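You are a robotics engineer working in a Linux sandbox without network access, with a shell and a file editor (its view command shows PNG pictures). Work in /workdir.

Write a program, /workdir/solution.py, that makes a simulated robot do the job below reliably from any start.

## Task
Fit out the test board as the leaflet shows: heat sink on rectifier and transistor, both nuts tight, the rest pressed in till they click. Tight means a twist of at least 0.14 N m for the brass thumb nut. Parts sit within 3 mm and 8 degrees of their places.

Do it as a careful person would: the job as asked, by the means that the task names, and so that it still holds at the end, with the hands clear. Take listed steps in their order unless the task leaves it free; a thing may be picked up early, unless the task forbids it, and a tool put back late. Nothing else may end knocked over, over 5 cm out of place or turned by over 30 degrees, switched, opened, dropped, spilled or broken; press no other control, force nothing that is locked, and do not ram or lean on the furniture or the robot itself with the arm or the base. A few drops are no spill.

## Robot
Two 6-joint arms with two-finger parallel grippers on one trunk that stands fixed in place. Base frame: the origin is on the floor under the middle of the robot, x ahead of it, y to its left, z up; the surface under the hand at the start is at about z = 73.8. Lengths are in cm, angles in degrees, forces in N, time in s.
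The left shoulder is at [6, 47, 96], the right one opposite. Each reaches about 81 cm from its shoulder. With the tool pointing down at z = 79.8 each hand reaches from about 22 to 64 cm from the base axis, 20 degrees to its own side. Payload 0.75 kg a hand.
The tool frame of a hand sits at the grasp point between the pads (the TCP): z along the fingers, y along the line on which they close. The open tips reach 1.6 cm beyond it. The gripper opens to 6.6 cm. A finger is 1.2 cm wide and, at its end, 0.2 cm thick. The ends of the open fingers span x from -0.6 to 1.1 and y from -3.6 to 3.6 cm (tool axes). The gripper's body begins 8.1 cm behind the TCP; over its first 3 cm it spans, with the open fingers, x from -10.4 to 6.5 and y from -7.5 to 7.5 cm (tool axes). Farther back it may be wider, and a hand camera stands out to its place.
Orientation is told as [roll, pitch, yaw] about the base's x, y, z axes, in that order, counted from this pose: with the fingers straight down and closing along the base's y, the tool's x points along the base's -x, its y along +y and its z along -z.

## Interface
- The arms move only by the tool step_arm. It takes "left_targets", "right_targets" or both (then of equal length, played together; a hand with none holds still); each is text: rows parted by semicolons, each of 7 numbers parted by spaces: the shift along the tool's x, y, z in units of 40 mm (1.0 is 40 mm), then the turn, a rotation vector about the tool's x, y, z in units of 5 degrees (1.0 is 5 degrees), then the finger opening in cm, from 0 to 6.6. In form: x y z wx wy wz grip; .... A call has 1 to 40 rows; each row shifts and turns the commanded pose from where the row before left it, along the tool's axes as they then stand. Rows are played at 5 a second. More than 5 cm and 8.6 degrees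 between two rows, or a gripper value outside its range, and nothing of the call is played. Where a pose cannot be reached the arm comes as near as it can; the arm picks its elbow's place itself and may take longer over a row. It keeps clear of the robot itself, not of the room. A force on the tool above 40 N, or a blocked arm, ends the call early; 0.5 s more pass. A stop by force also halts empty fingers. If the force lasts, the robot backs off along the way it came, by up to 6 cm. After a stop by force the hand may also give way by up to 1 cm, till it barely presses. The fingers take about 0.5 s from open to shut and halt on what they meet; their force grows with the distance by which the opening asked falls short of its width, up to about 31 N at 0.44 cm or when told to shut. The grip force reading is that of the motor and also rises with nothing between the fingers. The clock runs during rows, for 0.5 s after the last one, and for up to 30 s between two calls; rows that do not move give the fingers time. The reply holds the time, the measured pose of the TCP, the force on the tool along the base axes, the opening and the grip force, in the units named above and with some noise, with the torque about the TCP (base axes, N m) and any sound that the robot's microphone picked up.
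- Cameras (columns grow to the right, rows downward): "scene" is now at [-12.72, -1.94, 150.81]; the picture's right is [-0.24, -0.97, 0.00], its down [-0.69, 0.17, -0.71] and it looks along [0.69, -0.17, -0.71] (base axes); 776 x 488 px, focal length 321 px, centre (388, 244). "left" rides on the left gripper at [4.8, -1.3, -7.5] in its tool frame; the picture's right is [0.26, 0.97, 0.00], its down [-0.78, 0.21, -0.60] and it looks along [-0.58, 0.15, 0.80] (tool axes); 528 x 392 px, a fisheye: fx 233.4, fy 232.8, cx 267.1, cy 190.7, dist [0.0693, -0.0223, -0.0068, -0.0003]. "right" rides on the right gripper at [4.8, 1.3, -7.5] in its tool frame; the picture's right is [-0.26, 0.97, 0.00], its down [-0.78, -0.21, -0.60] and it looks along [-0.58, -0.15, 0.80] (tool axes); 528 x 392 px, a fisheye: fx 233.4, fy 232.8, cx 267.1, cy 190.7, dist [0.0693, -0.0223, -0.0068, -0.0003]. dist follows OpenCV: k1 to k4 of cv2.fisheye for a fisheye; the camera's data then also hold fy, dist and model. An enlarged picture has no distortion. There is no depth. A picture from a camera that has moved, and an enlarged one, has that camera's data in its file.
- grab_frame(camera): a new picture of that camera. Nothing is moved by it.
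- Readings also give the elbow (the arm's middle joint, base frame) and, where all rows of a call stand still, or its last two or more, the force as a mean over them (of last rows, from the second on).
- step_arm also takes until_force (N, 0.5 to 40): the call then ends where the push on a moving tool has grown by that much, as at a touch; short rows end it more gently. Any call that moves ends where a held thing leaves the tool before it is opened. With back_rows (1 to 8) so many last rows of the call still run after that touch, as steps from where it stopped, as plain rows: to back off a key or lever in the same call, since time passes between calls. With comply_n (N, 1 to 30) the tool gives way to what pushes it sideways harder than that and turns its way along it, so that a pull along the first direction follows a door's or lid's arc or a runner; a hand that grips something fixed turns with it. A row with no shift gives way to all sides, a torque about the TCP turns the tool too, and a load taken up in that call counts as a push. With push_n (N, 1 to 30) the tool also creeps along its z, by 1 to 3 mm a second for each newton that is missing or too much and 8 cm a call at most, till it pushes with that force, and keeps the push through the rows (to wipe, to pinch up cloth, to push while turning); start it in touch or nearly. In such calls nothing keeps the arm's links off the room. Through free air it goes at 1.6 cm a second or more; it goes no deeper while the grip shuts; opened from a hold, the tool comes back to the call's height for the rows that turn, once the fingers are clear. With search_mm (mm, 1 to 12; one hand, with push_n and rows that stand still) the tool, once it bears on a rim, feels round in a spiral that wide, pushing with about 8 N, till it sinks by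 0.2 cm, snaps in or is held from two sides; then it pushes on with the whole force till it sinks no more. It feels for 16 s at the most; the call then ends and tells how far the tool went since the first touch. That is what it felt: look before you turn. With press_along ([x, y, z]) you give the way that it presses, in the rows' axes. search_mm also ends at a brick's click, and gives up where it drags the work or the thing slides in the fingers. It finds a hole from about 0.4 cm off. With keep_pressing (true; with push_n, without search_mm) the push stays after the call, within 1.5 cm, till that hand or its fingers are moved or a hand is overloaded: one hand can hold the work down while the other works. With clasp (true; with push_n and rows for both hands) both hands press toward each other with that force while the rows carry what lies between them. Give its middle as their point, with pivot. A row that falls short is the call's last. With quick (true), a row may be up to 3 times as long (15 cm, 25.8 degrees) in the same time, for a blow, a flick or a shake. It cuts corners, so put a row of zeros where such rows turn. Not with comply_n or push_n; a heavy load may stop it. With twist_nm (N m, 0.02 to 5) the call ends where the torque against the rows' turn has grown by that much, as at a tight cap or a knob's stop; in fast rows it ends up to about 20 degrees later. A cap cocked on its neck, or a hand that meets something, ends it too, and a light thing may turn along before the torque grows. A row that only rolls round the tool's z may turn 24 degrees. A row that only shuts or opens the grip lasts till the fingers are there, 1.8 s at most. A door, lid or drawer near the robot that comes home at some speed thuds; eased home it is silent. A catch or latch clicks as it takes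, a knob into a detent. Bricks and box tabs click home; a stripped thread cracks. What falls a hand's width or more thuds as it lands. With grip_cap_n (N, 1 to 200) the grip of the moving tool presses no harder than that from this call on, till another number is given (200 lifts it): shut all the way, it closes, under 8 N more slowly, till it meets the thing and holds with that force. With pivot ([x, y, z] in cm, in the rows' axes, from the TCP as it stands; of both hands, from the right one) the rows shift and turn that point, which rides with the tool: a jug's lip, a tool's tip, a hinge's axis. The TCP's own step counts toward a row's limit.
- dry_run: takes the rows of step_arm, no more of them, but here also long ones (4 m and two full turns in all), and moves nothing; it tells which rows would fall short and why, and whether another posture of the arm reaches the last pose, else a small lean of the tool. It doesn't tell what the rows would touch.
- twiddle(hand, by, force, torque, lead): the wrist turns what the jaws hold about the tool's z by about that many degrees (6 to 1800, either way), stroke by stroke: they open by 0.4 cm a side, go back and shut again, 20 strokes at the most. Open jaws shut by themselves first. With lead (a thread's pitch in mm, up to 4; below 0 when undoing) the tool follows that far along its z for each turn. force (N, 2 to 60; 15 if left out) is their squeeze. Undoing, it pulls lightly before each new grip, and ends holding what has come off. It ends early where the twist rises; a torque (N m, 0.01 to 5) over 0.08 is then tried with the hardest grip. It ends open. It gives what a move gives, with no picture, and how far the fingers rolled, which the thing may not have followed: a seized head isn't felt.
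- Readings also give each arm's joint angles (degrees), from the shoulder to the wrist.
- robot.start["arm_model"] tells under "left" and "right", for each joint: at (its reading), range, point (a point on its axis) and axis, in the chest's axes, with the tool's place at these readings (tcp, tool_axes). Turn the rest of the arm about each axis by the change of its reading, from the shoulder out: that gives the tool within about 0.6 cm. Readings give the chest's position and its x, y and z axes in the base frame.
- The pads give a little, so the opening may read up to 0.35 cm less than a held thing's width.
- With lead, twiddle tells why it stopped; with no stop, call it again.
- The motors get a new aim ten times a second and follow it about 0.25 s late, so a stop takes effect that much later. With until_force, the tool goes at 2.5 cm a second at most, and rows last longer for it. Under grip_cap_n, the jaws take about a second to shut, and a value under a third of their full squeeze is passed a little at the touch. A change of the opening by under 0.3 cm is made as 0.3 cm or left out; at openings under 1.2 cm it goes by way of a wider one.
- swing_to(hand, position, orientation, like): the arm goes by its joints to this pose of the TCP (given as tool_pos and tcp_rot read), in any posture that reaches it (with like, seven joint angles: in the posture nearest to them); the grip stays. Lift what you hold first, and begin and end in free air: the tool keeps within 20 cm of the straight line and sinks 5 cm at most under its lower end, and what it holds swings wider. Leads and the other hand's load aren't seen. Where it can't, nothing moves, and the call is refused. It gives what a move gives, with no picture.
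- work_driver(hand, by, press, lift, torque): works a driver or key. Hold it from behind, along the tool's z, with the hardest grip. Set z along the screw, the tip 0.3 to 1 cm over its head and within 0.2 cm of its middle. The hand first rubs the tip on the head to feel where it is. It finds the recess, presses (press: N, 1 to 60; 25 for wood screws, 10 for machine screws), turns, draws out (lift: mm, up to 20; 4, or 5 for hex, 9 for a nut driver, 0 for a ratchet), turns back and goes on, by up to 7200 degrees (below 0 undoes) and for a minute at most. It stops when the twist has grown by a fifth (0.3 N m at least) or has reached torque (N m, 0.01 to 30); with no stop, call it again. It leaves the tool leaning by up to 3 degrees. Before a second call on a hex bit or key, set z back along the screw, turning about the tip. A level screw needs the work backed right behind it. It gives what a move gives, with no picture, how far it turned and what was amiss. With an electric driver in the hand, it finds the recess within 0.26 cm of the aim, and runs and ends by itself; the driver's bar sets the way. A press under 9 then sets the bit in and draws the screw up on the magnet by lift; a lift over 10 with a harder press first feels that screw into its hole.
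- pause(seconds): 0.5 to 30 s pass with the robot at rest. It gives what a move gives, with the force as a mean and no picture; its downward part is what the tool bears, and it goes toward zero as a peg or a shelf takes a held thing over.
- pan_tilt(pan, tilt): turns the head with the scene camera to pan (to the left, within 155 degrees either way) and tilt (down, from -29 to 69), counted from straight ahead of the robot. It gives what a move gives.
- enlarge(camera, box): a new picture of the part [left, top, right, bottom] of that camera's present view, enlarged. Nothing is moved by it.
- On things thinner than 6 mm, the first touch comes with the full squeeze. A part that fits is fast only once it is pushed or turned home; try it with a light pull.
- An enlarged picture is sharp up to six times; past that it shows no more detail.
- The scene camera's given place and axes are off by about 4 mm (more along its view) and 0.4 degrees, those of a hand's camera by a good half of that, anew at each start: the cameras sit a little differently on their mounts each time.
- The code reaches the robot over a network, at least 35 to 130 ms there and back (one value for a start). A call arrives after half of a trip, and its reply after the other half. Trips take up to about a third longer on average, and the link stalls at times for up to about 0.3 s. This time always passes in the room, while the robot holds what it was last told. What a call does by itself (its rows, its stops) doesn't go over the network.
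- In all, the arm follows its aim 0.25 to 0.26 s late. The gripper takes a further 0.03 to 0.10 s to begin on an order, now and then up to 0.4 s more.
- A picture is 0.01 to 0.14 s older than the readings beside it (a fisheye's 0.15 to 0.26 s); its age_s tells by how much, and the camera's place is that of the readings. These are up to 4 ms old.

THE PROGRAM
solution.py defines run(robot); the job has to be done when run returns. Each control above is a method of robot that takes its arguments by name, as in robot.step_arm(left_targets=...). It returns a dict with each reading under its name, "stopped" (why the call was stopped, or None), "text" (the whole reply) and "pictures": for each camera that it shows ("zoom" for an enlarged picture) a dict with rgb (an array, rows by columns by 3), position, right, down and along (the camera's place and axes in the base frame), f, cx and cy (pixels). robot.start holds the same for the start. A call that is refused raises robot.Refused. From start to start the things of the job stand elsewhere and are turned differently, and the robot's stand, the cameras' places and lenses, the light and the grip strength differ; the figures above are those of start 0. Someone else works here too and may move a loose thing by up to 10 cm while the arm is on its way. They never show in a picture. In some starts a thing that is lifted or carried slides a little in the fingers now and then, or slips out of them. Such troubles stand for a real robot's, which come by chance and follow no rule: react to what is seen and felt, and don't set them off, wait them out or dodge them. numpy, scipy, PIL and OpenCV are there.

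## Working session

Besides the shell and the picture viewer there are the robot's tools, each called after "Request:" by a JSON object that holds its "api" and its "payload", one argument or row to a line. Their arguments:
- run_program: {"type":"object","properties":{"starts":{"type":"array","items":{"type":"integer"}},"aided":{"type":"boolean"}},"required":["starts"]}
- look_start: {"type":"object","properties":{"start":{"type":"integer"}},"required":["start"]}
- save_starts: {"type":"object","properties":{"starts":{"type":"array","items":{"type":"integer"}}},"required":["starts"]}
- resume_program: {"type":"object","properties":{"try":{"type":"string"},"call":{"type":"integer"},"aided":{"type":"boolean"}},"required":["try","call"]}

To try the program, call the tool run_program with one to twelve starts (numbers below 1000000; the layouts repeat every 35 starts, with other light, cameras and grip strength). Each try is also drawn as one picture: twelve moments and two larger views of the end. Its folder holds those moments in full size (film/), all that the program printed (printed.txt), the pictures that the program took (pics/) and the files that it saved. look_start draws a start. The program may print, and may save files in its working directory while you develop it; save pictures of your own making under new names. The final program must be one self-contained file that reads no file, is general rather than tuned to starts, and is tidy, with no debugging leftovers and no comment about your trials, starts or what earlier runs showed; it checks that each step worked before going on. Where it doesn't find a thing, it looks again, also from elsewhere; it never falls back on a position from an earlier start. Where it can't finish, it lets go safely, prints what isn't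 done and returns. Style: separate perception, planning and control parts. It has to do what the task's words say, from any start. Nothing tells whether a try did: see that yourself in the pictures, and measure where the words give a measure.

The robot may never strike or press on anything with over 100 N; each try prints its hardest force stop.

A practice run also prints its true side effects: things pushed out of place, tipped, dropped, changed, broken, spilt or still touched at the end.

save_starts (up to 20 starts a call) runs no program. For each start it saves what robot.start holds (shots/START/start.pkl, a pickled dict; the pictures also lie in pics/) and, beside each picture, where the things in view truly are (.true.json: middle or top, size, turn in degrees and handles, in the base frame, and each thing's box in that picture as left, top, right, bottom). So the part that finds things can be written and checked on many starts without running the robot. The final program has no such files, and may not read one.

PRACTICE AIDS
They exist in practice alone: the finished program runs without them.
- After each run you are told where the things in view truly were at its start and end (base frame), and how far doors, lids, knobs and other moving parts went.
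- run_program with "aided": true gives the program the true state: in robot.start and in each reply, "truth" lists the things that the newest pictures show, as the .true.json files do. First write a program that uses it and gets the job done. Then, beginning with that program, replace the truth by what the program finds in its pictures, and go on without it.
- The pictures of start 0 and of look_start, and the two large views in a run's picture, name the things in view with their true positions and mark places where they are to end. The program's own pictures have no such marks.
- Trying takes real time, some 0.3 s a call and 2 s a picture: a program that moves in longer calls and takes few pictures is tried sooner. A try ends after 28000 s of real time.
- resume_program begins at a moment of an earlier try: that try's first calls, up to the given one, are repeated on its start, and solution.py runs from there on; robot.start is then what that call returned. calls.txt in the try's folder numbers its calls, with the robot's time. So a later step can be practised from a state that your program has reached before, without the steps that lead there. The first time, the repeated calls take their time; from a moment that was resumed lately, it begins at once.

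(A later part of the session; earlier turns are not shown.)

Request:
{"api": "run_program", "payload": {
  "starts": [1505,1506,1508,1510,1512,1514,1516,1518,1520,1522,1524,1537],
  "aided": false
}}

```text
start 1505: the program ran to its end; ended at 3040 s after 1207 calls; force stops 0; side effects: none; picture: runs/059_start1505/film.png
truly, at the start (base frame, cm): bridge rectifier middle [44.8, -14.9, 74.4], turned 29.0 degrees; power transistor middle [54.3, 32.8, 74.4], turned -159.0 degrees; long heat sink middle [40.2, 7.7, 75.0], turned -81.0 degrees; choke coil middle [53.7, -29.8, 74.7], turned -70.0 degrees; black box capacitor middle [35.3, -25.6, 74.6], turned -30.0 degrees; black box capacitor middle [39.4, 25.9, 74.6], turned 79.0 degrees; grey box capacitor middle [34.1, -6.9, 74.9], turned -103.0 degrees; small transformer middle [50.1, -11.3, 75.1], turned 130.0 degrees; yellow box capacitor middle [38.9, 20.2, 74.4], turned -89.0 degrees; plug-in relay middle [36.8, -13.6, 74.8], turned -180.0 degrees; blue can capacitor middle [44.4, 21.4, 74.6], turned 177.0 degrees; blue can capacitor middle [43.4, -27.0, 74.6], turned 176.0 degrees; purple can capacitor middle [48.6, 22.2, 74.4], turned 43.0 degrees; fuse carrier middle [37.7, -33.3, 74.3], turned 17.0 degrees; control card middle [46.1, -34.1, 74.0], turned 10.0 degrees; round buzzer middle [44.9, -23.2, 74.5], turned -141.0 degrees
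truly, at the end (base frame, cm): bridge rectifier middle [59.3, 10.6, 76.2], turned 0.0 degrees; power transistor middle [59.3, 6.2, 76.2], turned -90.0 degrees; long heat sink middle [59.3, 8.1, 78.0], turned -90.0 degrees; choke coil middle [59.3, -2.8, 77.5], turned 90.0 degrees; black box capacitor middle [54.5, 7.6, 76.9], turned 90.0 degrees; black box capacitor middle [54.5, 12.8, 76.9], turned 90.0 degrees; grey box capacitor middle [54.5, 2.2, 77.1], turned 90.0 degrees; small transformer middle [54.5, -3.0, 76.9], turned 91.0 degrees; yellow box capacitor middle [50.5, 13.2, 76.6], turned 90.0 degrees; plug-in relay middle [50.5, 8.6, 76.6], turned -90.0 degrees; blue can capacitor middle [50.5, 4.2, 76.9], turned 167.0 degrees; blue can capacitor middle [50.5, 0.5, 76.9], turned -176.0 degrees; purple can capacitor middle [50.5, -3.2, 76.6], turned -78.0 degrees; fuse carrier middle [47.1, 12.8, 76.5], turned -89.0 degrees; control card middle [47.1, 6.2, 77.3], turned -90.0 degrees; round buzzer middle [47.1, -0.8, 76.3], turned -121.0 degrees
Trouble: the rectifier isn't where it was seen
The board is fitted out.

start 1506: the program ran to its end; ended at 2554 s after 1014 calls; force stops 0; side effects: none; picture: runs/059_start1506/film.png
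truly, at the start (base frame, cm): bridge rectifier middle [44.0, -16.9, 74.4], turned 145.0 degrees; power transistor middle [33.4, 8.9, 74.4], turned -89.0 degrees; long heat sink middle [38.3, 3.1, 75.0], turned -91.0 degrees; choke coil middle [41.5, -9.3, 74.7], turned -67.0 degrees; black box capacitor middle [39.6, -28.9, 74.6], turned -67.0 degrees; black box capacitor middle [41.7, 23.7, 74.6], turned 173.0 degrees; grey box capacitor middle [43.3, -22.8, 74.9], turned -157.0 degrees; small transformer middle [47.5, -45.4, 74.8], turned 101.0 degrees; yellow box capacitor middle [50.4, 13.8, 74.4], turned 61.0 degrees; plug-in relay middle [53.8, -39.1, 74.7], turned -82.0 degrees; blue can capacitor middle [56.2, 17.7, 74.6], turned 75.0 degrees; blue can capacitor middle [54.9, -19.1, 74.6], turned -172.0 degrees; purple can capacitor middle [39.2, 14.2, 74.4], turned 157.0 degrees; fuse carrier middle [36.8, -21.7, 74.4], turned -7.0 degrees; control card middle [50.9, -34.3, 74.2], turned -2.0 degrees; round buzzer middle [48.5, -30.0, 74.5], turned 154.0 degrees
truly, at the end (base frame, cm): bridge rectifier middle [59.3, 5.6, 76.2], turned -180.0 degrees; power transistor middle [59.3, 1.2, 76.2], turned -90.0 degrees; long heat sink middle [59.3, 3.2, 78.0], turned -90.0 degrees; choke coil middle [59.3, -7.8, 77.5], turned 90.0 degrees; black box capacitor middle [54.5, 2.6, 76.9], turned 90.0 degrees; black box capacitor middle [54.5, 7.8, 76.9], turned 90.0 degrees; grey box capacitor middle [54.5, -2.8, 77.1], turned 90.0 degrees; small transformer middle [54.5, -8.0, 76.9], turned 90.0 degrees; yellow box capacitor middle [50.5, 8.2, 76.6], turned 90.0 degrees; plug-in relay middle [50.5, 3.6, 76.6], turned 90.0 degrees; blue can capacitor middle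 [50.5, -0.8, 76.9], turned 96.0 degrees; blue can capacitor middle [50.5, -4.5, 76.9], turned -164.0 degrees; purple can capacitor middle [50.5, -8.2, 76.6], turned 159.0 degrees; fuse carrier middle [47.1, 7.8, 76.5], turned -89.0 degrees; control card middle [47.1, 1.2, 77.3], turned 90.0 degrees; round buzzer middle [47.1, -5.8, 76.3], turned -84.0 degrees
The board is fitted out.

start 1508: the program ran to its end; ended at 2410 s after 1024 calls; force stops 0; side effects: none; picture: runs/059_start1508/film.png
truly, at the start (base frame, cm): bridge rectifier middle [46.6, -24.2, 74.4], turned 81.0 degrees; power transistor middle [45.9, 34.0, 74.4], turned -15.0 degrees; long heat sink middle [39.1, 10.0, 75.0], turned -87.0 degrees; choke coil middle [55.1, -12.3, 74.7], turned -55.0 degrees; black box capacitor middle [49.6, -4.0, 74.6], turned -28.0 degrees; black box capacitor middle [39.8, 30.7, 74.6], turned -126.0 degrees; grey box capacitor middle [56.5, -25.1, 74.8], turned -2.0 degrees; small transformer middle [56.9, -4.4, 75.1], turned 98.0 degrees; yellow box capacitor middle [34.2, 8.7, 74.4], turned 114.0 degrees; plug-in relay middle [42.8, -8.5, 74.8], turned -18.0 degrees; blue can capacitor middle [41.9, -0.3, 74.6], turned -12.0 degrees; blue can capacitor middle [40.1, -19.1, 74.6], turned 110.0 degrees; purple can capacitor middle [35.0, 23.8, 74.4], turned -38.0 degrees; fuse carrier middle [33.4, -5.5, 74.4], turned 76.0 degrees; control card middle [47.4, -14.7, 74.2], turned 13.0 degrees; round buzzer middle [57.3, -17.7, 74.4], turned -84.0 degrees
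truly, at the end (base frame, cm): bridge rectifier middle [59.3, 15.6, 76.2], turned 90.0 degrees; power transistor middle [59.3, 11.2, 76.1], turned -90.0 degrees; long heat sink middle [59.4, 13.3, 78.0], turned -90.0 degrees; choke coil middle [59.3, 2.2, 77.5], turned 90.0 degrees; black box capacitor middle [54.5, 12.6, 76.9], turned 90.0 degrees; black box capacitor middle [54.5, 17.8, 76.9], turned 90.0 degrees; grey box capacitor middle [54.5, 7.2, 77.1], turned 90.0 degrees; small transformer middle [54.5, 2.0, 76.9], turned -90.0 degrees; yellow box capacitor middle [50.5, 18.2, 76.6], turned 90.0 degrees; plug-in relay middle [50.5, 13.6, 76.6], turned -90.0 degrees; blue can capacitor middle [50.5, 9.2, 76.9], turned -176.0 degrees; blue can capacitor middle [50.5, 5.5, 76.9], turned -162.0 degrees; purple can capacitor middle [50.5, 1.8, 76.6], turned -169.0 degrees; fuse carrier middle [47.1, 17.8, 76.5], turned 90.0 degrees; control card middle [47.1, 11.2, 77.3], turned 90.0 degrees; round buzzer middle [47.1, 4.2, 76.3], turned -18.0 degrees
The board is fitted out.

start 1510: the program ran to its end; ended at 2128 s after 854 calls; force stops 0; side effects: none; picture: runs/059_start1510/film.png
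truly, at the start (base frame, cm): bridge rectifier middle [24.1, -13.5, 74.4], turned -30.0 degrees; power transistor middle [36.0, 14.8, 74.4], turned -96.0 degrees; long heat sink middle [27.9, -2.0, 75.0], turned 48.0 degrees; choke coil middle [30.3, -31.6, 74.7], turned 165.0 degrees; black box capacitor middle [31.0, -23.7, 74.6], turned -122.0 degrees; black box capacitor middle [29.1, 24.7, 74.6], turned 100.0 degrees; grey box capacitor middle [24.6, -33.2, 74.9], turned 129.0 degrees; small transformer middle [33.4, -44.5, 74.8], turned -2.0 degrees; yellow box capacitor middle [41.1, 15.4, 74.4], turned 78.0 degrees; plug-in relay middle [43.6, -19.1, 74.8], turned -103.0 degrees; blue can capacitor middle [36.5, 25.0, 74.6], turned -171.0 degrees; blue can capacitor middle [46.0, -36.8, 74.4], turned 48.0 degrees; purple can capacitor middle [31.8, 17.6, 74.4], turned -34.0 degrees; fuse carrier middle [28.4, -43.8, 74.1], turned -121.0 degrees; control card middle [31.2, -11.3, 74.2], turned 32.0 degrees; round buzzer middle [36.0, -38.7, 74.4], turned -15.0 degrees
truly, at the end (base frame, cm): bridge rectifier middle [49.3, 5.6, 76.2], turned 90.0 degrees; power transistor middle [49.3, 1.2, 76.1], turned 90.0 degrees; long heat sink middle [49.4, 3.3, 78.0], turned 90.0 degrees; choke coil middle [49.3, -7.8, 77.5], turned 90.0 degrees; black box capacitor middle [44.5, 2.6, 76.9], turned 90.0 degrees; black box capacitor middle [44.5, 7.8, 76.9], turned 90.0 degrees; grey box capacitor middle [44.5, -2.8, 77.1], turned 90.0 degrees; small transformer middle [44.5, -8.0, 76.9], turned 90.0 degrees; yellow box capacitor middle [40.5, 8.2, 76.6], turned 90.0 degrees; plug-in relay middle [40.5, 3.6, 76.6], turned 90.0 degrees; blue can capacitor middle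 [40.5, -0.8, 76.9], turned 150.0 degrees; blue can capacitor middle [40.5, -4.5, 76.9], turned 160.0 degrees; purple can capacitor middle [40.5, -8.2, 76.6], turned 140.0 degrees; fuse carrier middle [37.1, 7.8, 76.5], turned 90.0 degrees; control card middle [37.1, 1.2, 77.3], turned 90.0 degrees; round buzzer middle [37.1, -5.8, 76.3], turned 44.0 degrees
The board is fitted out.

start 1512: the program ran to its end; ended at 1970 s after 823 calls; force stops 0; side effects: none; picture: runs/059_start1512/film.png
truly, at the start (base frame, cm): bridge rectifier middle [29.7, 5.3, 74.4], turned -61.0 degrees; power transistor middle [32.0, 33.4, 74.4], turned -170.0 degrees; long heat sink middle [27.2, 17.5, 75.0], turned -89.0 degrees; choke coil middle [45.3, -27.7, 74.4], turned -55.0 degrees; black box capacitor middle [24.9, -17.0, 74.6], turned 4.0 degrees; black box capacitor middle [30.2, 40.7, 74.6], turned -133.0 degrees; grey box capacitor middle [27.7, -29.9, 74.6], turned 155.0 degrees; small transformer middle [31.7, -17.3, 75.1], turned 53.0 degrees; yellow box capacitor middle [24.4, 30.3, 74.4], turned 165.0 degrees; plug-in relay middle [39.8, -16.4, 74.8], turned -66.0 degrees; blue can capacitor middle [40.9, 28.5, 74.6], turned -82.0 degrees; blue can capacitor middle [39.3, 0.9, 74.6], turned -35.0 degrees; purple can capacitor middle [32.5, 19.7, 74.4], turned -61.0 degrees; fuse carrier middle [34.4, -0.1, 74.4], turned 85.0 degrees; control card middle [29.7, -5.5, 74.2], turned 10.0 degrees; round buzzer middle [33.7, -10.2, 74.5], turned -66.0 degrees
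truly, at the end (base frame, cm): bridge rectifier middle [49.3, 20.6, 76.2], turned 90.0 degrees; power transistor middle [49.3, 16.2, 76.1], turned -90.0 degrees; long heat sink middle [49.4, 18.3, 78.0], turned 90.0 degrees; choke coil middle [49.3, 7.2, 77.5], turned 90.0 degrees; black box capacitor middle [44.5, 17.6, 76.9], turned 90.0 degrees; black box capacitor middle [44.5, 22.8, 76.9], turned 90.0 degrees; grey box capacitor middle [44.5, 12.2, 77.1], turned 90.0 degrees; small transformer middle [44.5, 7.0, 76.9], turned -90.0 degrees; yellow box capacitor middle [40.5, 23.2, 76.6], turned 90.0 degrees; plug-in relay middle [40.5, 18.6, 76.6], turned -90.0 degrees; blue can capacitor middle [40.5, 14.2, 76.9], turned -175.0 degrees; blue can capacitor middle [40.5, 10.5, 76.9], turned 116.0 degrees; purple can capacitor middle [40.5, 6.8, 76.6], turned 176.0 degrees; fuse carrier middle [37.1, 22.8, 76.5], turned 90.0 degrees; control card middle [37.1, 16.2, 77.3], turned -90.0 degrees; round buzzer middle [37.1, 9.2, 76.3], turned 104.0 degrees
The board is fitted out.

start 1514: the program ran to its end; ended at 3301 s after 1410 calls; force stops 0; side effects: none; picture: runs/059_start1514/film.png
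truly, at the start (base frame, cm): bridge rectifier middle [53.1, -11.5, 74.4], turned 53.0 degrees; power transistor middle [46.7, 14.5, 74.4], turned -148.0 degrees; long heat sink middle [46.3, 1.6, 75.0], turned -96.0 degrees; choke coil middle [42.7, -16.4, 74.7], turned 63.0 degrees; black box capacitor middle [51.3, -28.9, 74.6], turned 137.0 degrees; black box capacitor middle [51.5, 20.4, 74.6], turned -13.0 degrees; grey box capacitor middle [39.3, -32.9, 74.9], turned 169.0 degrees; small transformer middle [48.8, -23.6, 75.1], turned -37.0 degrees; yellow box capacitor middle [48.2, 27.5, 74.4], turned 15.0 degrees; plug-in relay middle [62.3, -11.0, 74.8], turned -49.0 degrees; blue can capacitor middle [39.8, 1.5, 74.6], turned 180.0 degrees; blue can capacitor middle [53.7, -22.0, 74.6], turned 78.0 degrees; purple can capacitor middle [41.0, 11.8, 74.4], turned 158.0 degrees; fuse carrier middle [45.3, -9.7, 74.4], turned 106.0 degrees; control card middle [52.2, -38.1, 73.9], turned -111.0 degrees; round buzzer middle [43.8, -35.6, 74.2], turned 4.0 degrees
truly, at the end (base frame, cm): bridge rectifier middle [64.3, 10.6, 76.1], turned 90.0 degrees; power transistor middle [64.3, 6.2, 76.1], turned -90.0 degrees; long heat sink middle [64.3, 8.2, 78.0], turned -89.0 degrees; choke coil middle [64.3, -2.8, 77.5], turned 90.0 degrees; black box capacitor middle [59.5, 7.6, 76.9], turned 90.0 degrees; black box capacitor middle [59.5, 12.8, 76.9], turned 90.0 degrees; grey box capacitor middle [59.5, 2.2, 77.1], turned 90.0 degrees; small transformer middle [59.5, -3.0, 76.9], turned -90.0 degrees; yellow box capacitor middle [55.5, 13.2, 76.6], turned 90.0 degrees; plug-in relay middle [55.5, 8.6, 76.6], turned 90.0 degrees; blue can capacitor middle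 [55.5, 4.2, 76.9], turned 116.0 degrees; blue can capacitor middle [55.5, 0.5, 76.9], turned -109.0 degrees; purple can capacitor middle [55.5, -3.2, 76.6], turned -82.0 degrees; fuse carrier middle [52.1, 12.8, 76.5], turned 91.0 degrees; control card middle [52.1, 6.2, 77.3], turned 90.0 degrees; round buzzer middle [52.1, -0.8, 76.3], turned -22.0 degrees
The board is fitted out.

start 1516: the program ran to its end; ended at 2167 s after 894 calls; force stops 0; side effects: none; picture: runs/059_start1516/film.png
truly, at the start (base frame, cm): bridge rectifier middle [44.7, -28.0, 74.4], turned 34.0 degrees; power transistor middle [32.3, 35.2, 74.4], turned -149.0 degrees; long heat sink middle [35.3, 13.5, 75.0], turned -75.0 degrees; choke coil middle [34.0, 0.1, 74.7], turned -131.0 degrees; black box capacitor middle [49.7, -21.5, 74.6], turned -5.0 degrees; black box capacitor middle [43.0, 24.9, 74.6], turned -135.0 degrees; grey box capacitor middle [44.1, -39.2, 74.6], turned 0.0 degrees; small transformer middle [36.4, -20.6, 75.1], turned 83.0 degrees; yellow box capacitor middle [28.5, 16.5, 74.4], turned -124.0 degrees; plug-in relay middle [40.9, -8.3, 74.8], turned -97.0 degrees; blue can capacitor middle [44.3, 38.7, 74.6], turned -15.0 degrees; blue can capacitor middle [41.0, -3.2, 74.6], turned -11.0 degrees; purple can capacitor middle [40.2, 30.5, 74.4], turned 118.0 degrees; fuse carrier middle [32.0, -10.4, 74.4], turned -38.0 degrees; control card middle [38.2, -26.7, 74.2], turned 163.0 degrees; round buzzer middle [45.4, -14.0, 74.5], turned 37.0 degrees
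truly, at the end (base frame, cm): bridge rectifier middle [54.3, 15.6, 76.2], turned 0.0 degrees; power transistor middle [54.3, 11.2, 76.1], turned 90.0 degrees; long heat sink middle [54.4, 13.3, 78.0], turned -90.0 degrees; choke coil middle [54.3, 2.2, 77.5], turned 90.0 degrees; black box capacitor middle [49.5, 12.6, 76.9], turned 91.0 degrees; black box capacitor middle [49.5, 17.8, 76.9], turned 90.0 degrees; grey box capacitor middle [49.5, 7.2, 77.1], turned 90.0 degrees; small transformer middle [49.5, 2.0, 76.9], turned 90.0 degrees; yellow box capacitor middle [45.5, 18.2, 76.6], turned 90.0 degrees; plug-in relay middle [45.5, 13.6, 76.6], turned -90.0 degrees; blue can capacitor middle [45.5, 9.2, 76.9], turned 102.0 degrees; blue can capacitor middle [45.5, 5.5, 76.9], turned 176.0 degrees; purple can capacitor middle [45.5, 1.8, 76.6], turned 134.0 degrees; fuse carrier middle [42.1, 17.8, 76.5], turned 90.0 degrees; control card middle [42.1, 11.2, 77.3], turned -90.0 degrees; round buzzer middle [42.1, 4.2, 76.3], turned 106.0 degrees
The board is fitted out.

start 1518: the program ran to its end; ended at 2412 s after 921 calls; force stops 0; side effects: none; picture: runs/059_start1518/film.png
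truly, at the start (base frame, cm): bridge rectifier middle [29.2, -27.2, 74.4], turned -149.0 degrees; power transistor middle [44.9, 24.9, 74.4], turned -112.0 degrees; long heat sink middle [34.9, 0.1, 75.0], turned -91.0 degrees; choke coil middle [47.3, -23.0, 74.7], turned 60.0 degrees; black box capacitor middle [51.7, -15.0, 74.6], turned 85.0 degrees; black box capacitor middle [43.2, 14.1, 74.6], turned 37.0 degrees; grey box capacitor middle [37.4, -32.8, 74.9], turned 112.0 degrees; small transformer middle [38.0, -19.8, 75.1], turned 61.0 degrees; yellow box capacitor middle [37.7, 18.7, 74.4], turned -108.0 degrees; plug-in relay middle [37.8, -26.3, 74.8], turned -92.0 degrees; blue can capacitor middle [36.2, 24.4, 74.6], turned -14.0 degrees; blue can capacitor middle [33.5, -45.2, 74.3], turned -165.0 degrees; purple can capacitor middle [30.3, 11.7, 74.4], turned 161.0 degrees; fuse carrier middle [39.2, -14.1, 74.4], turned 167.0 degrees; control card middle [48.3, -37.5, 74.2], turned -54.0 degrees; round buzzer middle [28.6, -22.5, 74.5], turned 172.0 degrees
truly, at the end (base frame, cm): bridge rectifier middle [54.3, 5.6, 76.2], turned -90.0 degrees; power transistor middle [54.3, 1.2, 76.1], turned -90.0 degrees; long heat sink middle [54.4, 3.1, 78.0], turned -90.0 degrees; choke coil middle [54.3, -7.8, 77.5], turned 90.0 degrees; black box capacitor middle [49.5, 2.6, 76.9], turned 90.0 degrees; black box capacitor middle [49.5, 7.8, 76.9], turned 90.0 degrees; grey box capacitor middle [49.5, -2.8, 77.1], turned 90.0 degrees; small transformer middle [49.5, -8.0, 76.9], turned -90.0 degrees; yellow box capacitor middle [45.5, 8.2, 76.6], turned 90.0 degrees; plug-in relay middle [45.5, 3.6, 76.6], turned 90.0 degrees; blue can capacitor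 middle [45.5, -0.8, 76.9], turned 139.0 degrees; blue can capacitor middle [45.5, -4.5, 76.9], turned 172.0 degrees; purple can capacitor middle [45.5, -8.2, 76.6], turned 161.0 degrees; fuse carrier middle [42.1, 7.8, 76.5], turned 90.0 degrees; control card middle [42.1, 1.2, 77.3], turned 90.0 degrees; round buzzer middle [42.1, -5.8, 76.3], turned 7.0 degrees
Trouble: the transformer isn't where it was seen
The board is fitted out.

start 1520: the program ran to its end; ended at 1489 s after 462 calls; force stops 12, the hardest at 48 N; side effects: none; picture: runs/059_start1520/film.png
truly, at the start (base frame, cm): bridge rectifier middle [52.6, -17.5, 74.4], turned 84.0 degrees; power transistor middle [41.5, 25.8, 74.4], turned -107.0 degrees; long heat sink middle [44.0, 3.5, 75.0], turned -69.0 degrees; choke coil middle [60.7, -14.1, 74.7], turned 158.0 degrees; black box capacitor middle [44.5, -9.1, 74.6], turned 21.0 degrees; black box capacitor middle [57.4, 13.7, 74.6], turned 14.0 degrees; grey box capacitor middle [59.7, -25.5, 74.9], turned 34.0 degrees; small transformer middle [45.3, -13.9, 75.1], turned 92.0 degrees; yellow box capacitor middle [50.8, 14.6, 74.4], turned 83.0 degrees; plug-in relay middle [48.6, -23.6, 74.8], turned -62.0 degrees; blue can capacitor middle [45.8, 20.4, 74.6], turned -39.0 degrees; blue can capacitor middle [42.0, -18.8, 74.6], turned 35.0 degrees; purple can capacitor middle [41.0, 21.4, 74.4], turned -168.0 degrees; fuse carrier middle [43.1, -38.8, 74.3], turned 154.0 degrees; control card middle [53.4, -43.1, 73.9], turned 160.0 degrees; round buzzer middle [54.1, -30.6, 74.5], turned -135.0 degrees
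truly, at the end (base frame, cm): bridge rectifier middle [64.3, 5.6, 76.2], turned 90.0 degrees; power transistor middle [64.3, 1.2, 76.2], turned -89.0 degrees; long heat sink middle [64.2, 3.1, 78.0], turned -90.0 degrees; choke coil middle [60.7, -14.1, 74.7], turned 158.0 degrees; black box capacitor middle [44.5, -9.1, 74.6], turned 21.0 degrees; black box capacitor middle [57.4, 13.8, 74.6], turned 14.0 degrees; grey box capacitor middle [59.7, -25.5, 74.9], turned 34.0 degrees; small transformer middle [45.3, -13.9, 75.1], turned 92.0 degrees; yellow box capacitor middle [50.8, 14.6, 74.4], turned 83.0 degrees; plug-in relay middle [48.6, -23.6, 74.8], turned -62.0 degrees; blue can capacitor middle [45.8, 20.4, 74.6], turned -39.0 degrees; blue can capacitor middle [42.0, -18.8, 74.6], turned 35.0 degrees; purple can capacitor middle [41.0, 21.4, 74.4], turned -168.0 degrees; fuse carrier middle [43.1, -38.8, 74.3], turned 154.0 degrees; control card middle [53.4, -43.1, 73.9], turned 160.0 degrees; round buzzer middle [54.1, -30.6, 74.5], turned -135.0 degrees
rce on the tool passed its limit at 44 N (the readings are from after the stop); the commanded pose is now the measured one
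Trouble: the left arm stopped: stopped in row 7 (left hand): the force on the tool passed its limit at 40 N (the readings are from after the stop); the commanded pose is now the measured one
Trouble: the left arm stopped: stopped in row 7 (left hand): the force on the tool passed its limit at 40 N (the readings are from after the stop); the commanded pose is now the measured one
Trouble: the left arm stopped: stopped in row 8 (left hand): the force on the tool passed its limit at 46 N (the readings are from after the stop); the commanded pose is now the measured one
Trouble: the left arm stopped: stopped in row 7 (left hand): the force on the tool passed its limit at 47 N (the readings are from after the stop); the commanded pose is now the measured one
Trouble: the left arm stopped: stopped in row 8 (left hand): the force on the tool passed its limit at 42 N (the readings are from after the stop); the commanded pose is now the measured one
Trouble: the left arm stopped: stopped in row 7 (left hand): the force on the tool passed its limit at 40 N (the readings are from after the stop); the commanded pose is now the measured one
Trouble: the left arm stopped: stopped in row 8 (left hand): the force on the tool passed its limit at 45 N (the readings are from after the stop); the commanded pose is now the measured one
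Trouble: the left arm stopped: stopped in row 7 (left hand): the force on the tool passed its limit at 48 N (the readings are from after the stop); the commanded pose is now the measured one
Trouble: the left arm stopped: stopped in row 6 (left hand): the force on the tool passed its limit at 40 N (the readings are from after the stop); the commanded pose is now the measured one
Trouble: the left arm stopped: stopped in row 7 (left hand): the force on the tool passed its limit at 48 N (the readings are from after the stop); the commanded pose is now the measured one
Not done: rectifier not in place, transistor not in place, heat sink not in place, nut not in place, nut not in place, choke not in place, transformer not in place, grey capacitor not in place, black capacitor not in place, black capacitor not in place, purple can not in place, blue can not in place, blue can not in place, relay not in place, yellow capacitor not in place, buzzer not in place, control card not in place, fuse carrier not in place, nuts not tight

start 1522: the program ran to its end; ended at 2176 s after 869 calls; force stops 0; side effects: none; picture: runs/059_start1522/film.png
truly, at the start (base frame, cm): bridge rectifier middle [38.4, -12.2, 74.4], turned 105.0 degrees; power transistor middle [35.7, 33.1, 74.4], turned 8.0 degrees; long heat sink middle [33.7, 6.8, 75.0], turned -86.0 degrees; choke coil middle [32.0, -8.8, 74.7], turned 109.0 degrees; black box capacitor middle [48.4, -23.0, 74.6], turned 31.0 degrees; black box capacitor middle [34.0, 27.3, 74.6], turned -135.0 degrees; grey box capacitor middle [39.2, -26.4, 74.9], turned 135.0 degrees; small transformer middle [40.3, -4.3, 75.1], turned -102.0 degrees; yellow box capacitor middle [43.1, 35.0, 74.4],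 turned -59.0 degrees; plug-in relay middle [28.2, -2.1, 74.8], turned 168.0 degrees; blue can capacitor middle [43.1, 29.4, 74.6], turned -7.0 degrees; blue can capacitor middle [51.3, -11.8, 74.6], turned 14.0 degrees; purple can capacitor middle [45.6, 24.9, 74.4], turned 134.0 degrees; fuse carrier middle [44.9, -28.4, 74.3], turned 23.0 degrees; control card middle [36.9, -34.1, 73.9], turned -71.0 degrees; round buzzer middle [52.2, -5.2, 74.5], turned 83.0 degrees
truly, at the end (base frame, cm): bridge rectifier middle [54.3, 15.6, 76.2], turned 90.0 degrees; power transistor middle [54.3, 11.2, 76.1], turned -90.0 degrees; long heat sink middle [54.4, 13.2, 78.0], turned -90.0 degrees; choke coil middle [54.3, 2.2, 77.5], turned 90.0 degrees; black box capacitor middle [49.5, 12.6, 76.9], turned 91.0 degrees; black box capacitor middle [49.5, 17.8, 76.9], turned 90.0 degrees; grey box capacitor middle [49.5, 7.2, 77.1], turned 90.0 degrees; small transformer middle [49.5, 2.0, 76.9], turned -90.0 degrees; yellow box capacitor middle [45.5, 18.2, 76.6], turned 90.0 degrees; plug-in relay middle [45.5, 13.6, 76.6], turned 89.0 degrees; blue can capacitor middle [45.5, 9.2, 76.9], turned 154.0 degrees; blue can capacitor middle [45.5, 5.5, 76.9], turned -171.0 degrees; purple can capacitor middle [45.5, 1.8, 76.6], turned 176.0 degrees; fuse carrier middle [42.1, 17.8, 76.5], turned -90.0 degrees; control card middle [42.1, 11.2, 77.3], turned 90.0 degrees; round buzzer middle [42.1, 4.2, 76.3], turned 131.0 degrees
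The board is fitted out.

start 1524: the program ran to its end; ended at 2238 s after 885 calls; force stops 0; side effects: none; picture: runs/059_start1524/film.png
truly, at the start (base frame, cm): bridge rectifier middle [25.7, -11.3, 74.4], turned 39.0 degrees; power transistor middle [26.8, -0.2, 74.4], turned 90.0 degrees; long heat sink middle [30.6, 12.2, 75.0], turned -86.0 degrees; choke coil middle [37.3, -13.7, 74.7], turned 20.0 degrees; black box capacitor middle [33.9, -21.3, 74.6], turned -23.0 degrees; black box capacitor middle [40.9, 31.9, 75.1], turned -64.0 degrees; grey box capacitor middle [44.9, -17.2, 74.9], turned 98.0 degrees; small transformer middle [25.9, -29.7, 74.8], turned -178.0 degrees; yellow box capacitor middle [33.5, -4.1, 74.4], turned 176.0 degrees; plug-in relay middle [40.6, -27.8, 74.8], turned -101.0 degrees; blue can capacitor middle [32.0, 2.0, 74.6], turned 128.0 degrees; blue can capacitor middle [34.2, -7.9, 74.6], turned 172.0 degrees; purple can capacitor middle [40.8, 38.6, 74.4], turned -16.0 degrees; fuse carrier middle [43.5, -33.0, 74.1], turned 27.0 degrees; control card middle [26.8, -21.9, 74.2], turned -48.0 degrees; round buzzer middle [43.4, -12.4, 74.5], turned -111.0 degrees
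truly, at the end (base frame, cm): bridge rectifier middle [49.3, 15.6, 76.2], turned 0.0 degrees; power transistor middle [49.3, 11.2, 76.2], turned -90.0 degrees; long heat sink middle [49.3, 13.3, 78.0], turned 90.0 degrees; choke coil middle [49.3, 2.2, 77.5], turned 91.0 degrees; black box capacitor middle [44.5, 12.6, 76.9], turned 90.0 degrees; black box capacitor middle [44.5, 17.8, 76.9], turned 90.0 degrees; grey box capacitor middle [44.5, 7.2, 77.1], turned 90.0 degrees; small transformer middle [44.5, 2.0, 76.9], turned 90.0 degrees; yellow box capacitor middle [40.5, 18.2, 76.6], turned 90.0 degrees; plug-in relay middle [40.5, 13.6, 76.6], turned -90.0 degrees; blue can capacitor middle [40.5, 9.2, 76.9], turned 79.0 degrees; blue can capacitor middle [40.5, 5.5, 76.9], turned -171.0 degrees; purple can capacitor middle [40.5, 1.8, 76.6], turned 138.0 degrees; fuse carrier middle [37.1, 17.8, 76.5], turned 90.0 degrees; control card middle [37.1, 11.2, 77.3], turned 90.0 degrees; round buzzer middle [37.1, 4.2, 76.3], turned -23.0 degrees
Trouble: the left arm stopped: stopped in row 8 (left hand): the held thing left the tool; the commanded pose is now the measured one
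The board is fitted out.

start 1537: the program ran to its end; ended at 2134 s after 874 calls; force stops 0; side effects: none; picture: runs/059_start1537/film.png
truly, at the start (base frame, cm): bridge rectifier middle [40.6, -19.3, 74.4], turned -95.0 degrees; power transistor middle [40.5, 19.5, 74.4], turned -172.0 degrees; long heat sink middle [26.5, -1.3, 75.0], turned -91.0 degrees; choke coil middle [30.5, -27.2, 74.7], turned -23.0 degrees; black box capacitor middle [36.9, -33.8, 74.6], turned 66.0 degrees; black box capacitor middle [32.1, 2.7, 74.6], turned -79.0 degrees; grey box capacitor middle [34.5, -42.8, 74.9], turned 72.0 degrees; small transformer middle [34.1, -20.3, 75.1], turned 27.0 degrees; yellow box capacitor middle [26.9, 19.7, 74.4], turned -57.0 degrees; plug-in relay middle [41.7, -35.3, 74.8], turned 111.0 degrees; blue can capacitor middle [33.8, 7.7, 74.6], turned 115.0 degrees; blue can capacitor middle [26.2, -33.0, 74.6], turned -112.0 degrees; purple can capacitor middle [30.4, -11.3, 74.4], turned -178.0 degrees; fuse carrier middle [46.5, -37.7, 74.1], turned 72.0 degrees; control card middle [25.2, -20.9, 74.2], turned -85.0 degrees; round buzzer middle [44.9, -47.0, 74.2], turned -146.0 degrees
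truly, at the end (base frame, cm): bridge rectifier middle [49.3, 0.6, 76.1], turned -90.0 degrees; power transistor middle [49.3, -3.8, 76.1], turned 90.0 degrees; long heat sink middle [49.2, -1.7, 78.0], turned 90.0 degrees; choke coil middle [49.3, -12.8, 77.5], turned 90.0 degrees; black box capacitor middle [44.5, -2.4, 76.9], turned 90.0 degrees; black box capacitor middle [44.5, 2.8, 76.9], turned 90.0 degrees; grey box capacitor middle [44.5, -7.8, 77.1], turned 90.0 degrees; small transformer middle [44.5, -13.0, 76.9], turned -90.0 degrees; yellow box capacitor middle [40.5, 3.2, 76.6], turned 90.0 degrees; plug-in relay middle [40.5, -1.4, 76.6], turned -90.0 degrees; blue can capacitor middle [40.5, -5.8, 76.9], turned 139.0 degrees; blue can capacitor middle [40.5, -9.5, 76.9], turned 143.0 degrees; purple can capacitor middle [40.5, -13.2, 76.6], turned -97.0 degrees; fuse carrier middle [37.1, 2.8, 76.5], turned 90.0 degrees; control card middle [37.1, -3.8, 77.3], turned 90.0 degrees; round buzzer middle [37.1, -10.8, 76.3], turned -118.0 degrees
A stroke on the nut ended early: the right arm stopped: stopped in row 6 (right hand): the held thing left the tool; the commanded pose is now the measured one
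The board is fitted out.
```

```bash
cd /workdir; cut -c1-170 runs/059_start1520/printed.txt | head -20; wc -l runs/059_start1520/calls.txt; awk '$1>=190' runs/059_start1520/calls.txt | cut -c1-60 | awk '{printf "%s:%s:%s ", $1,$2,substr($4,1,4)}' | cut -c1-3800; cat dev/seq.py dev/endpics.py
```

```text
Trouble: the heat sink has turned in the fingers
Trouble: the heat sink isn't seen in its place
The rectifier isn't seen in its place any more.
The transistor isn't seen in its place any more.
Trouble: the transistor isn't where it was seen
Trouble: the transistor isn't where it was seen
Trouble: no transistor is found
Trouble: the left arm stopped: stopped in row 13 (left hand): the force on the tool passed its limit at 40 N (the readings are from after the stop); the commanded pose is
Trouble: the left arm stopped: stopped in row 8 (left hand): the force on the tool passed its limit at 44 N (the readings are from after the stop); the commanded pose is 
Trouble: the left arm stopped: stopped in row 7 (left hand): the force on the tool passed its limit at 40 N (the readings are from after the stop); the commanded pose is 
Trouble: the left arm stopped: stopped in row 7 (left hand): the force on the tool passed its limit at 40 N (the readings are from after the stop); the commanded pose is 
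Trouble: the left arm stopped: stopped in row 8 (left hand): the force on the tool passed its limit at 46 N (the readings are from after the stop); the commanded pose is 
Trouble: the left arm stopped: stopped in row 7 (left hand): the force on the tool passed its limit at 47 N (the readings are from after the stop); the commanded pose is 
Trouble: the left arm stopped: stopped in row 8 (left hand): the force on the tool passed its limit at 42 N (the readings are from after the stop); the commanded pose is 
Trouble: the left arm stopped: stopped in row 7 (left hand): the force on the tool passed its limit at 40 N (the readings are from after the stop); the commanded pose is 
Trouble: the left arm stopped: stopped in row 8 (left hand): the force on the tool passed its limit at 45 N (the readings are from after the stop); the commanded pose is 
Trouble: the left arm stopped: stopped in row 7 (left hand): the force on the tool passed its limit at 48 N (the readings are from after the stop); the commanded pose is 
Trouble: the left arm stopped: stopped in row 6 (left hand): the force on the tool passed its limit at 40 N (the readings are from after the stop); the commanded pose is 
Trouble: the left arm stopped: stopped in row 7 (left hand): the force on the tool passed its limit at 48 N (the readings are from after the stop); the commanded pose is 
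Not done: rectifier not in place, transistor not in place, heat sink not in place, nut not in place, nut not in place, choke not in place, transformer not in place, grey 
462 runs/059_start1520/calls.txt
190:489.0:enla 191:489.2:enla 192:489.4:enla 193:489.5:enla 194:489.7:enla 195:489.8:enla 196:490.0:enla 197:490.1:enla 198:490.3:enla 199:526.1:step 200:526.1:enla 201:534.2:step 202:534.3:enla 203:534.5:enla 204:534.6:enla 205:534.8:enla 206:534.9:enla 207:535.0:enla 208:535.2:enla 209:535.3:enla 210:570.8:step 211:570.9:enla 212:580.6:step 213:580.7:enla 214:588.5:step 215:588.6:enla 216:588.8:enla 217:589.1:enla 218:589.3:enla 219:589.5:enla 220:589.6:enla 221:589.8:enla 222:589.9:enla 223:625.3:step 224:625.4:enla 225:633.3:step 226:633.5:enla 227:643.8:step 228:645.0:step 229:650.0:step 230:650.1:enla 231:655.3:step 232:655.4:enla 233:664.4:step 234:664.5:enla 235:673.2:step 236:679.0:step 237:679.1:enla 238:685.5:step 239:685.6:enla 240:689.4:step 241:689.5:enla 242:696.7:step 243:696.9:enla 244:708.4:step 245:709.8:step 246:710.6:swin 247:715.2:step 248:715.3:enla 249:721.4:step 250:726.0:step 251:726.1:enla 252:731.1:step 253:731.2:enla 254:740.4:step 255:740.5:enla 256:747.7:step 257:747.7:enla 258:754.5:step 259:754.6:enla 260:756.7:step 261:758.7:step 262:762.7:step 263:763.8:step 264:765.8:step 265:768.5:step 266:768.5:enla 267:774.9:step 268:775.0:enla 269:786.0:step 270:787.6:step 271:788.4:swin 272:788.5:enla 273:788.6:enla 274:788.8:enla 275:788.9:enla 276:789.1:enla 277:789.2:enla 278:789.4:enla 279:789.5:enla 280:789.7:enla 281:819.7:enla 282:819.9:enla 283:820.0:enla 284:820.2:enla 285:820.3:enla 286:820.6:enla 287:820.8:enla 288:820.9:enla 289:855.1:step 290:855.2:enla 291:862.4:step 292:862.5:enla 293:872.6:step 294:873.6:step 295:873.7:enla 296:881.0:step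 297:881.1:enla 298:889.6:step 299:889.7:enla 300:894.9:step 301:895.7:swin 302:895.8:enla 303:896.0:enla 304:896.1:enla 305:896.3:enla 306:896.5:enla 307:896.6:enla 308:896.8:enla 309:896.9:enla 310:897.1:enla 311:932.5:step 312:932.8:enla 313:941.0:step 314:941.0:enla 315:951.9:step 316:953.1:step 317:953.2:enla 318:953.4:enla 319:953.5:enla 320:953.7:enla 321:953.8:enla 322:954.0:enla 323:954.1:enla 324:954.3:enla 325:984.4:enla 326:984.6:enla 327:984.7:enla 328:984.9:enla 329:985.1:enla 330:985.2:enla 331:985.4:enla 332:985.5:enla 333:1020.5:step 334:1020.6:enla 335:1027.3:step 336:1027.5:enla 337:1033.8:step 338:1033.9:enla 339:1039.3:step 340:1039.3:enla 341:1046.0:step 342:1046.1:enla 343:1055.1:step 344:1061.3:step 345:1061.4:enla 346:1070.6:step 347:1076.2:step 348:1076.3:enla 349:1081.0:step 350:1081.1:enla 351:1088.0:step 352:1088.8:swin 353:1093.4:step 354:1093.5:enla 355:1099.7:step 356:1104.3:step 357:1104.4:enla 358:1110.8:step 359:1115.6:step 360:1115.7:enla 361:1121.4:step 362:1126.3:step 363:1126.5:enla 364:1132.3:step 365:1136.3:step 366:1136.4:enla 367:1141.7:step 368:1145.8:step 369:1145.9:enla 370:1151.1:step 371:1155.7:step 372:1155.8:enla 373:1158.9:step 374:1159.0:enla 375:1165.5:step 376:1165.6:enla 377:1171.1:step 378:1171.3:enla 379:1175.4:step 380:1175.5:enla 381:1180.9:step 382:1181.0:enla 383:1190.9:step 384:1192.1:step 385:1192.9:swin 386:1193.0:enla 387:1193.1:enla 388:1193.3:enla 389:1193.5:enla 390:1193.6:enla 391:1193.8:enla 392:1193.9:enla 393:1194.0:enla 394:1194.2:enla 395:1230.0:step 396:1230.1:enla 397:1238.3:step 398:1238.4:enla 399:1238.5:enla 400:1238.7:enla 401:1238.8:enla 402:1239.0:enla 403:1239.1:enla 404:1239.2:enla 405:1239.3:enla 406:1274.8:step 407:1274.9:enla 408:1283.1:step 409:1283.2:enla 410:1291.2:step 411:1291.3:enla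 412:1298.5:step 413:1299.3:swin 414:1299.5:enla 415:1299.6:enla 416:1299.8:enla 417:1299.9:enla 418:1300.0:enla 419:1300.2:enla 420:1300.3:enla 421:1300.5:enla 422:1335.9:step 423:1336.0:enla 424:1344.7:step 425:1344.7:enla 426:1353.5:step 427:1353.6:enla 428:1360.4:step 429:1360.5:enla 430:1366.4:step 431:1366.5:enla 432:1371.7:step 433:1371.8:enla 434:1382.9:step 435:1383.0:enla 436:139
import sys, glob, os, json
import numpy as np, cv2
run=sys.argv[1]; a,b=int(sys.argv[2]),int(sys.argv[3]); step=int(sys.argv[4]) if len(sys.argv)>4 else 1
W=int(sys.argv[5]) if len(sys.argv)>5 else 260
d='/workdir/runs/'+run
calls=[int(l.split()[0]) for l in open(d+'/calls.txt') if 'enlarge' in l]
pics=sorted(glob.glob(d+'/pics/*_zoom.png'),key=lambda f:int(f.split('/')[-1].split('_')[0]))
m=dict(zip(calls[-len(pics):],pics))
ims=[]
for n in [k for k in sorted(m) if a<=k<=b][::step]:
    im=cv2.imread(m[n]); s=min(W/im.shape[1],W*0.8/im.shape[0]); im=cv2.resize(im,None,fx=s,fy=s,interpolation=cv2.INTER_AREA)
    t=np.zeros((int(W*0.8)+1,W+1,3),np.uint8); t[:im.shape[0],:im.shape[1]]=im
    cv2.putText(t,str(n),(3,16),0,0.55,(0,255,255),2); ims.append(t)
c=1560//W
while len(ims)%c: ims.append(np.zeros_like(ims[0]))
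cv2.imwrite('/workdir/pics/m.png',np.vstack([np.hstack(ims[k:k+c]) for k in range(0,len(ims),c)]))
import sys, glob, os, json
import numpy as np, cv2
runs=sys.argv[2:]
ims=[]
for r in runs:
    fs=sorted(glob.glob(f'/workdir/runs/{r}/pics/*_zoom.png'), key=lambda p:int(os.path.basename(p).split('_')[0]))
    im=cv2.imread(fs[-1]); print(r, os.path.basename(fs[-1]), im.shape)
    im=cv2.resize(im,(640,int(640*im.shape[0]/im.shape[1])),interpolation=cv2.INTER_AREA)
    cv2.putText(im,r,(5,20),cv2.FONT_HERSHEY_SIMPLEX,0.6,(0,255,255),2)
    ims.append(im)
h=max(i.shape[0] for i in ims)
ims=[np.pad(i,((0,h-i.shape[0]),(0,0),(0,0))) for i in ims]
while len(ims)%2: ims.append(np.zeros_like(ims[0]))
cv2.imwrite(sys.argv[1],np.vstack([np.hstack(ims[k:k+2]) for k in range(0,len(ims),2)]))
```

View /workdir/runs/059_start1520/film.png

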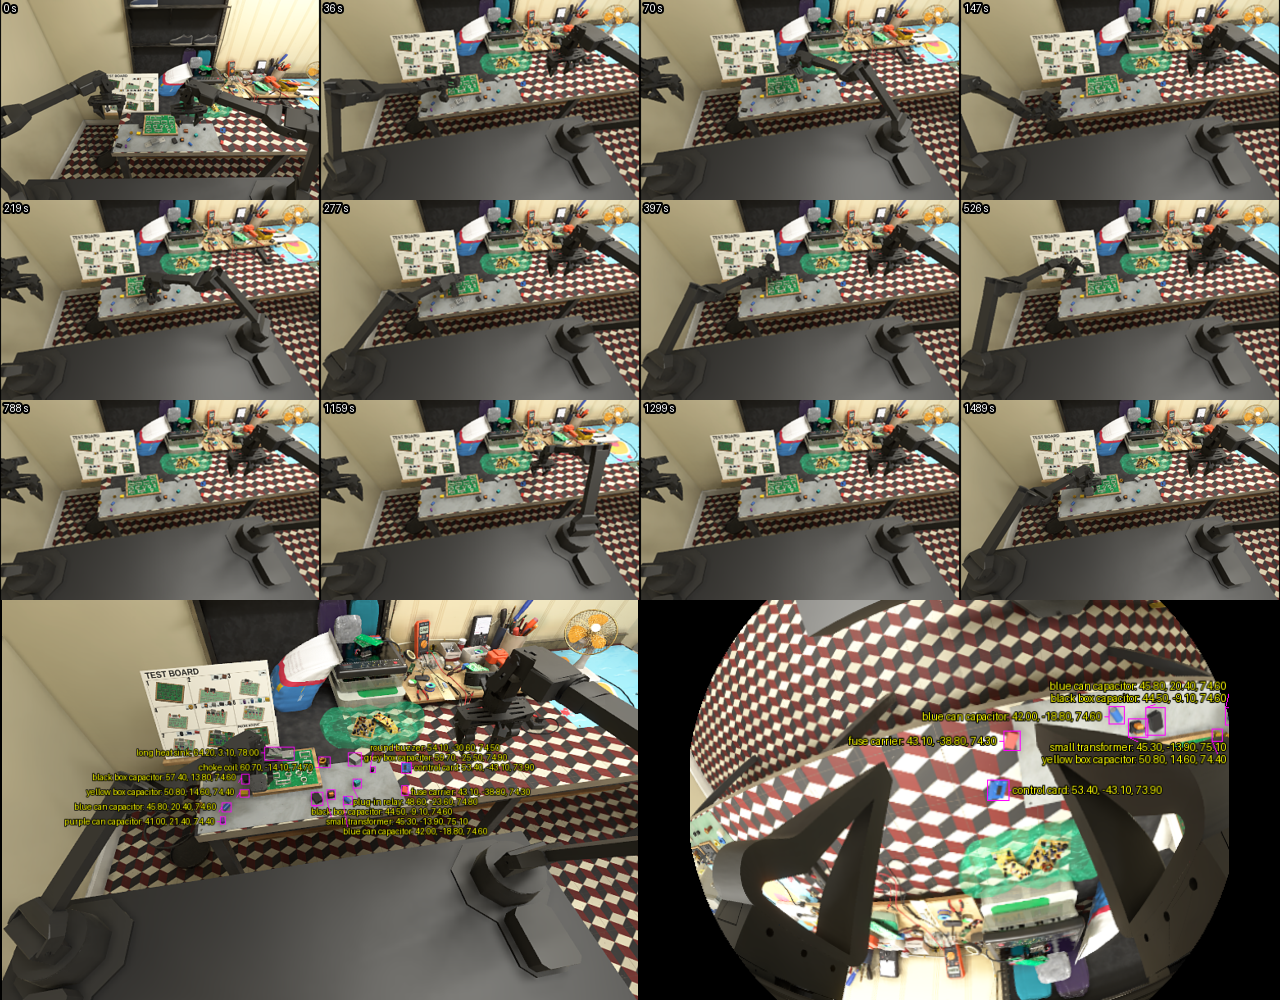

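```bash
cd /workdir && awk '$1>=110 && $1<=190' runs/059_start1520/calls.txt | awk '{printf "%s:%s:%s ", $1,$2,substr($4,1,4)}'; echo; awk '$1>=434' runs/059_start1520/calls.txt | awk '{printf "%s:%s:%s ", $1,$2,substr($4,1,4)}'; python dev/seq.py 059_start1520 130 183 1 390
```

```text
110:288.4:step 111:289.2:swin 112:289.3:enla 113:295.0:step 114:295.1:enla 115:302.8:step 116:302.9:enla 117:306.1:step 118:307.6:step 119:308.8:step 120:315.2:step 121:315.3:enla 122:318.2:step 123:318.3:enla 124:319.4:enla 125:322.8:step 126:326.2:step 127:331.1:step 128:334.5:step 129:339.3:step 130:342.5:step 131:347.3:step 132:350.7:step 133:355.6:step 134:358.9:step 135:363.7:step 136:367.2:step 137:372.1:step 138:373.9:step 139:374.0:enla 140:375.1:enla 141:378.7:step 142:382.3:step 143:387.2:step 144:390.2:step 145:392.2:step 146:394.2:step 147:394.3:enla 148:396.6:step 149:398.8:step 150:398.9:enla 151:406.0:step 152:406.1:enla 153:409.9:step 154:410.9:step 155:412.2:step 156:414.6:step 157:414.7:enla 158:423.4:step 159:424.3:swin 160:424.4:enla 161:424.7:enla 162:424.9:enla 163:425.0:enla 164:425.1:enla 165:425.3:enla 166:425.4:enla 167:425.6:enla 168:425.7:enla 169:445.1:step 170:445.2:enla 171:448.4:step 172:449.8:step 173:451.0:step 174:458.2:step 175:458.3:enla 176:461.2:step 177:461.3:enla 178:462.2:enla 179:465.6:step 180:468.9:step 181:473.7:step 182:476.6:step 183:477.6:step 184:478.8:step 185:481.2:step 186:481.3:enla 187:487.8:step 188:488.6:swin 189:488.7:enla 190:489.0:enla 
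434:1382.9:step 435:1383.0:enla 436:1390.6:step 437:1390.7:enla 438:1395.2:step 439:1397.5:step 440:1400.7:step 441:1406.7:step 442:1408.7:step 443:1414.7:step 444:1416.7:step 445:1422.7:step 446:1424.6:step 447:1430.7:step 448:1432.8:step 449:1438.8:step 450:1440.7:step 451:1446.8:step 452:1448.8:step 453:1454.8:step 454:1456.8:step 455:1462.8:step 456:1464.9:step 457:1470.9:step 458:1473.0:step 459:1479.0:step 460:1480.7:step 461:1486.7:step 462:1488.8:step 
```

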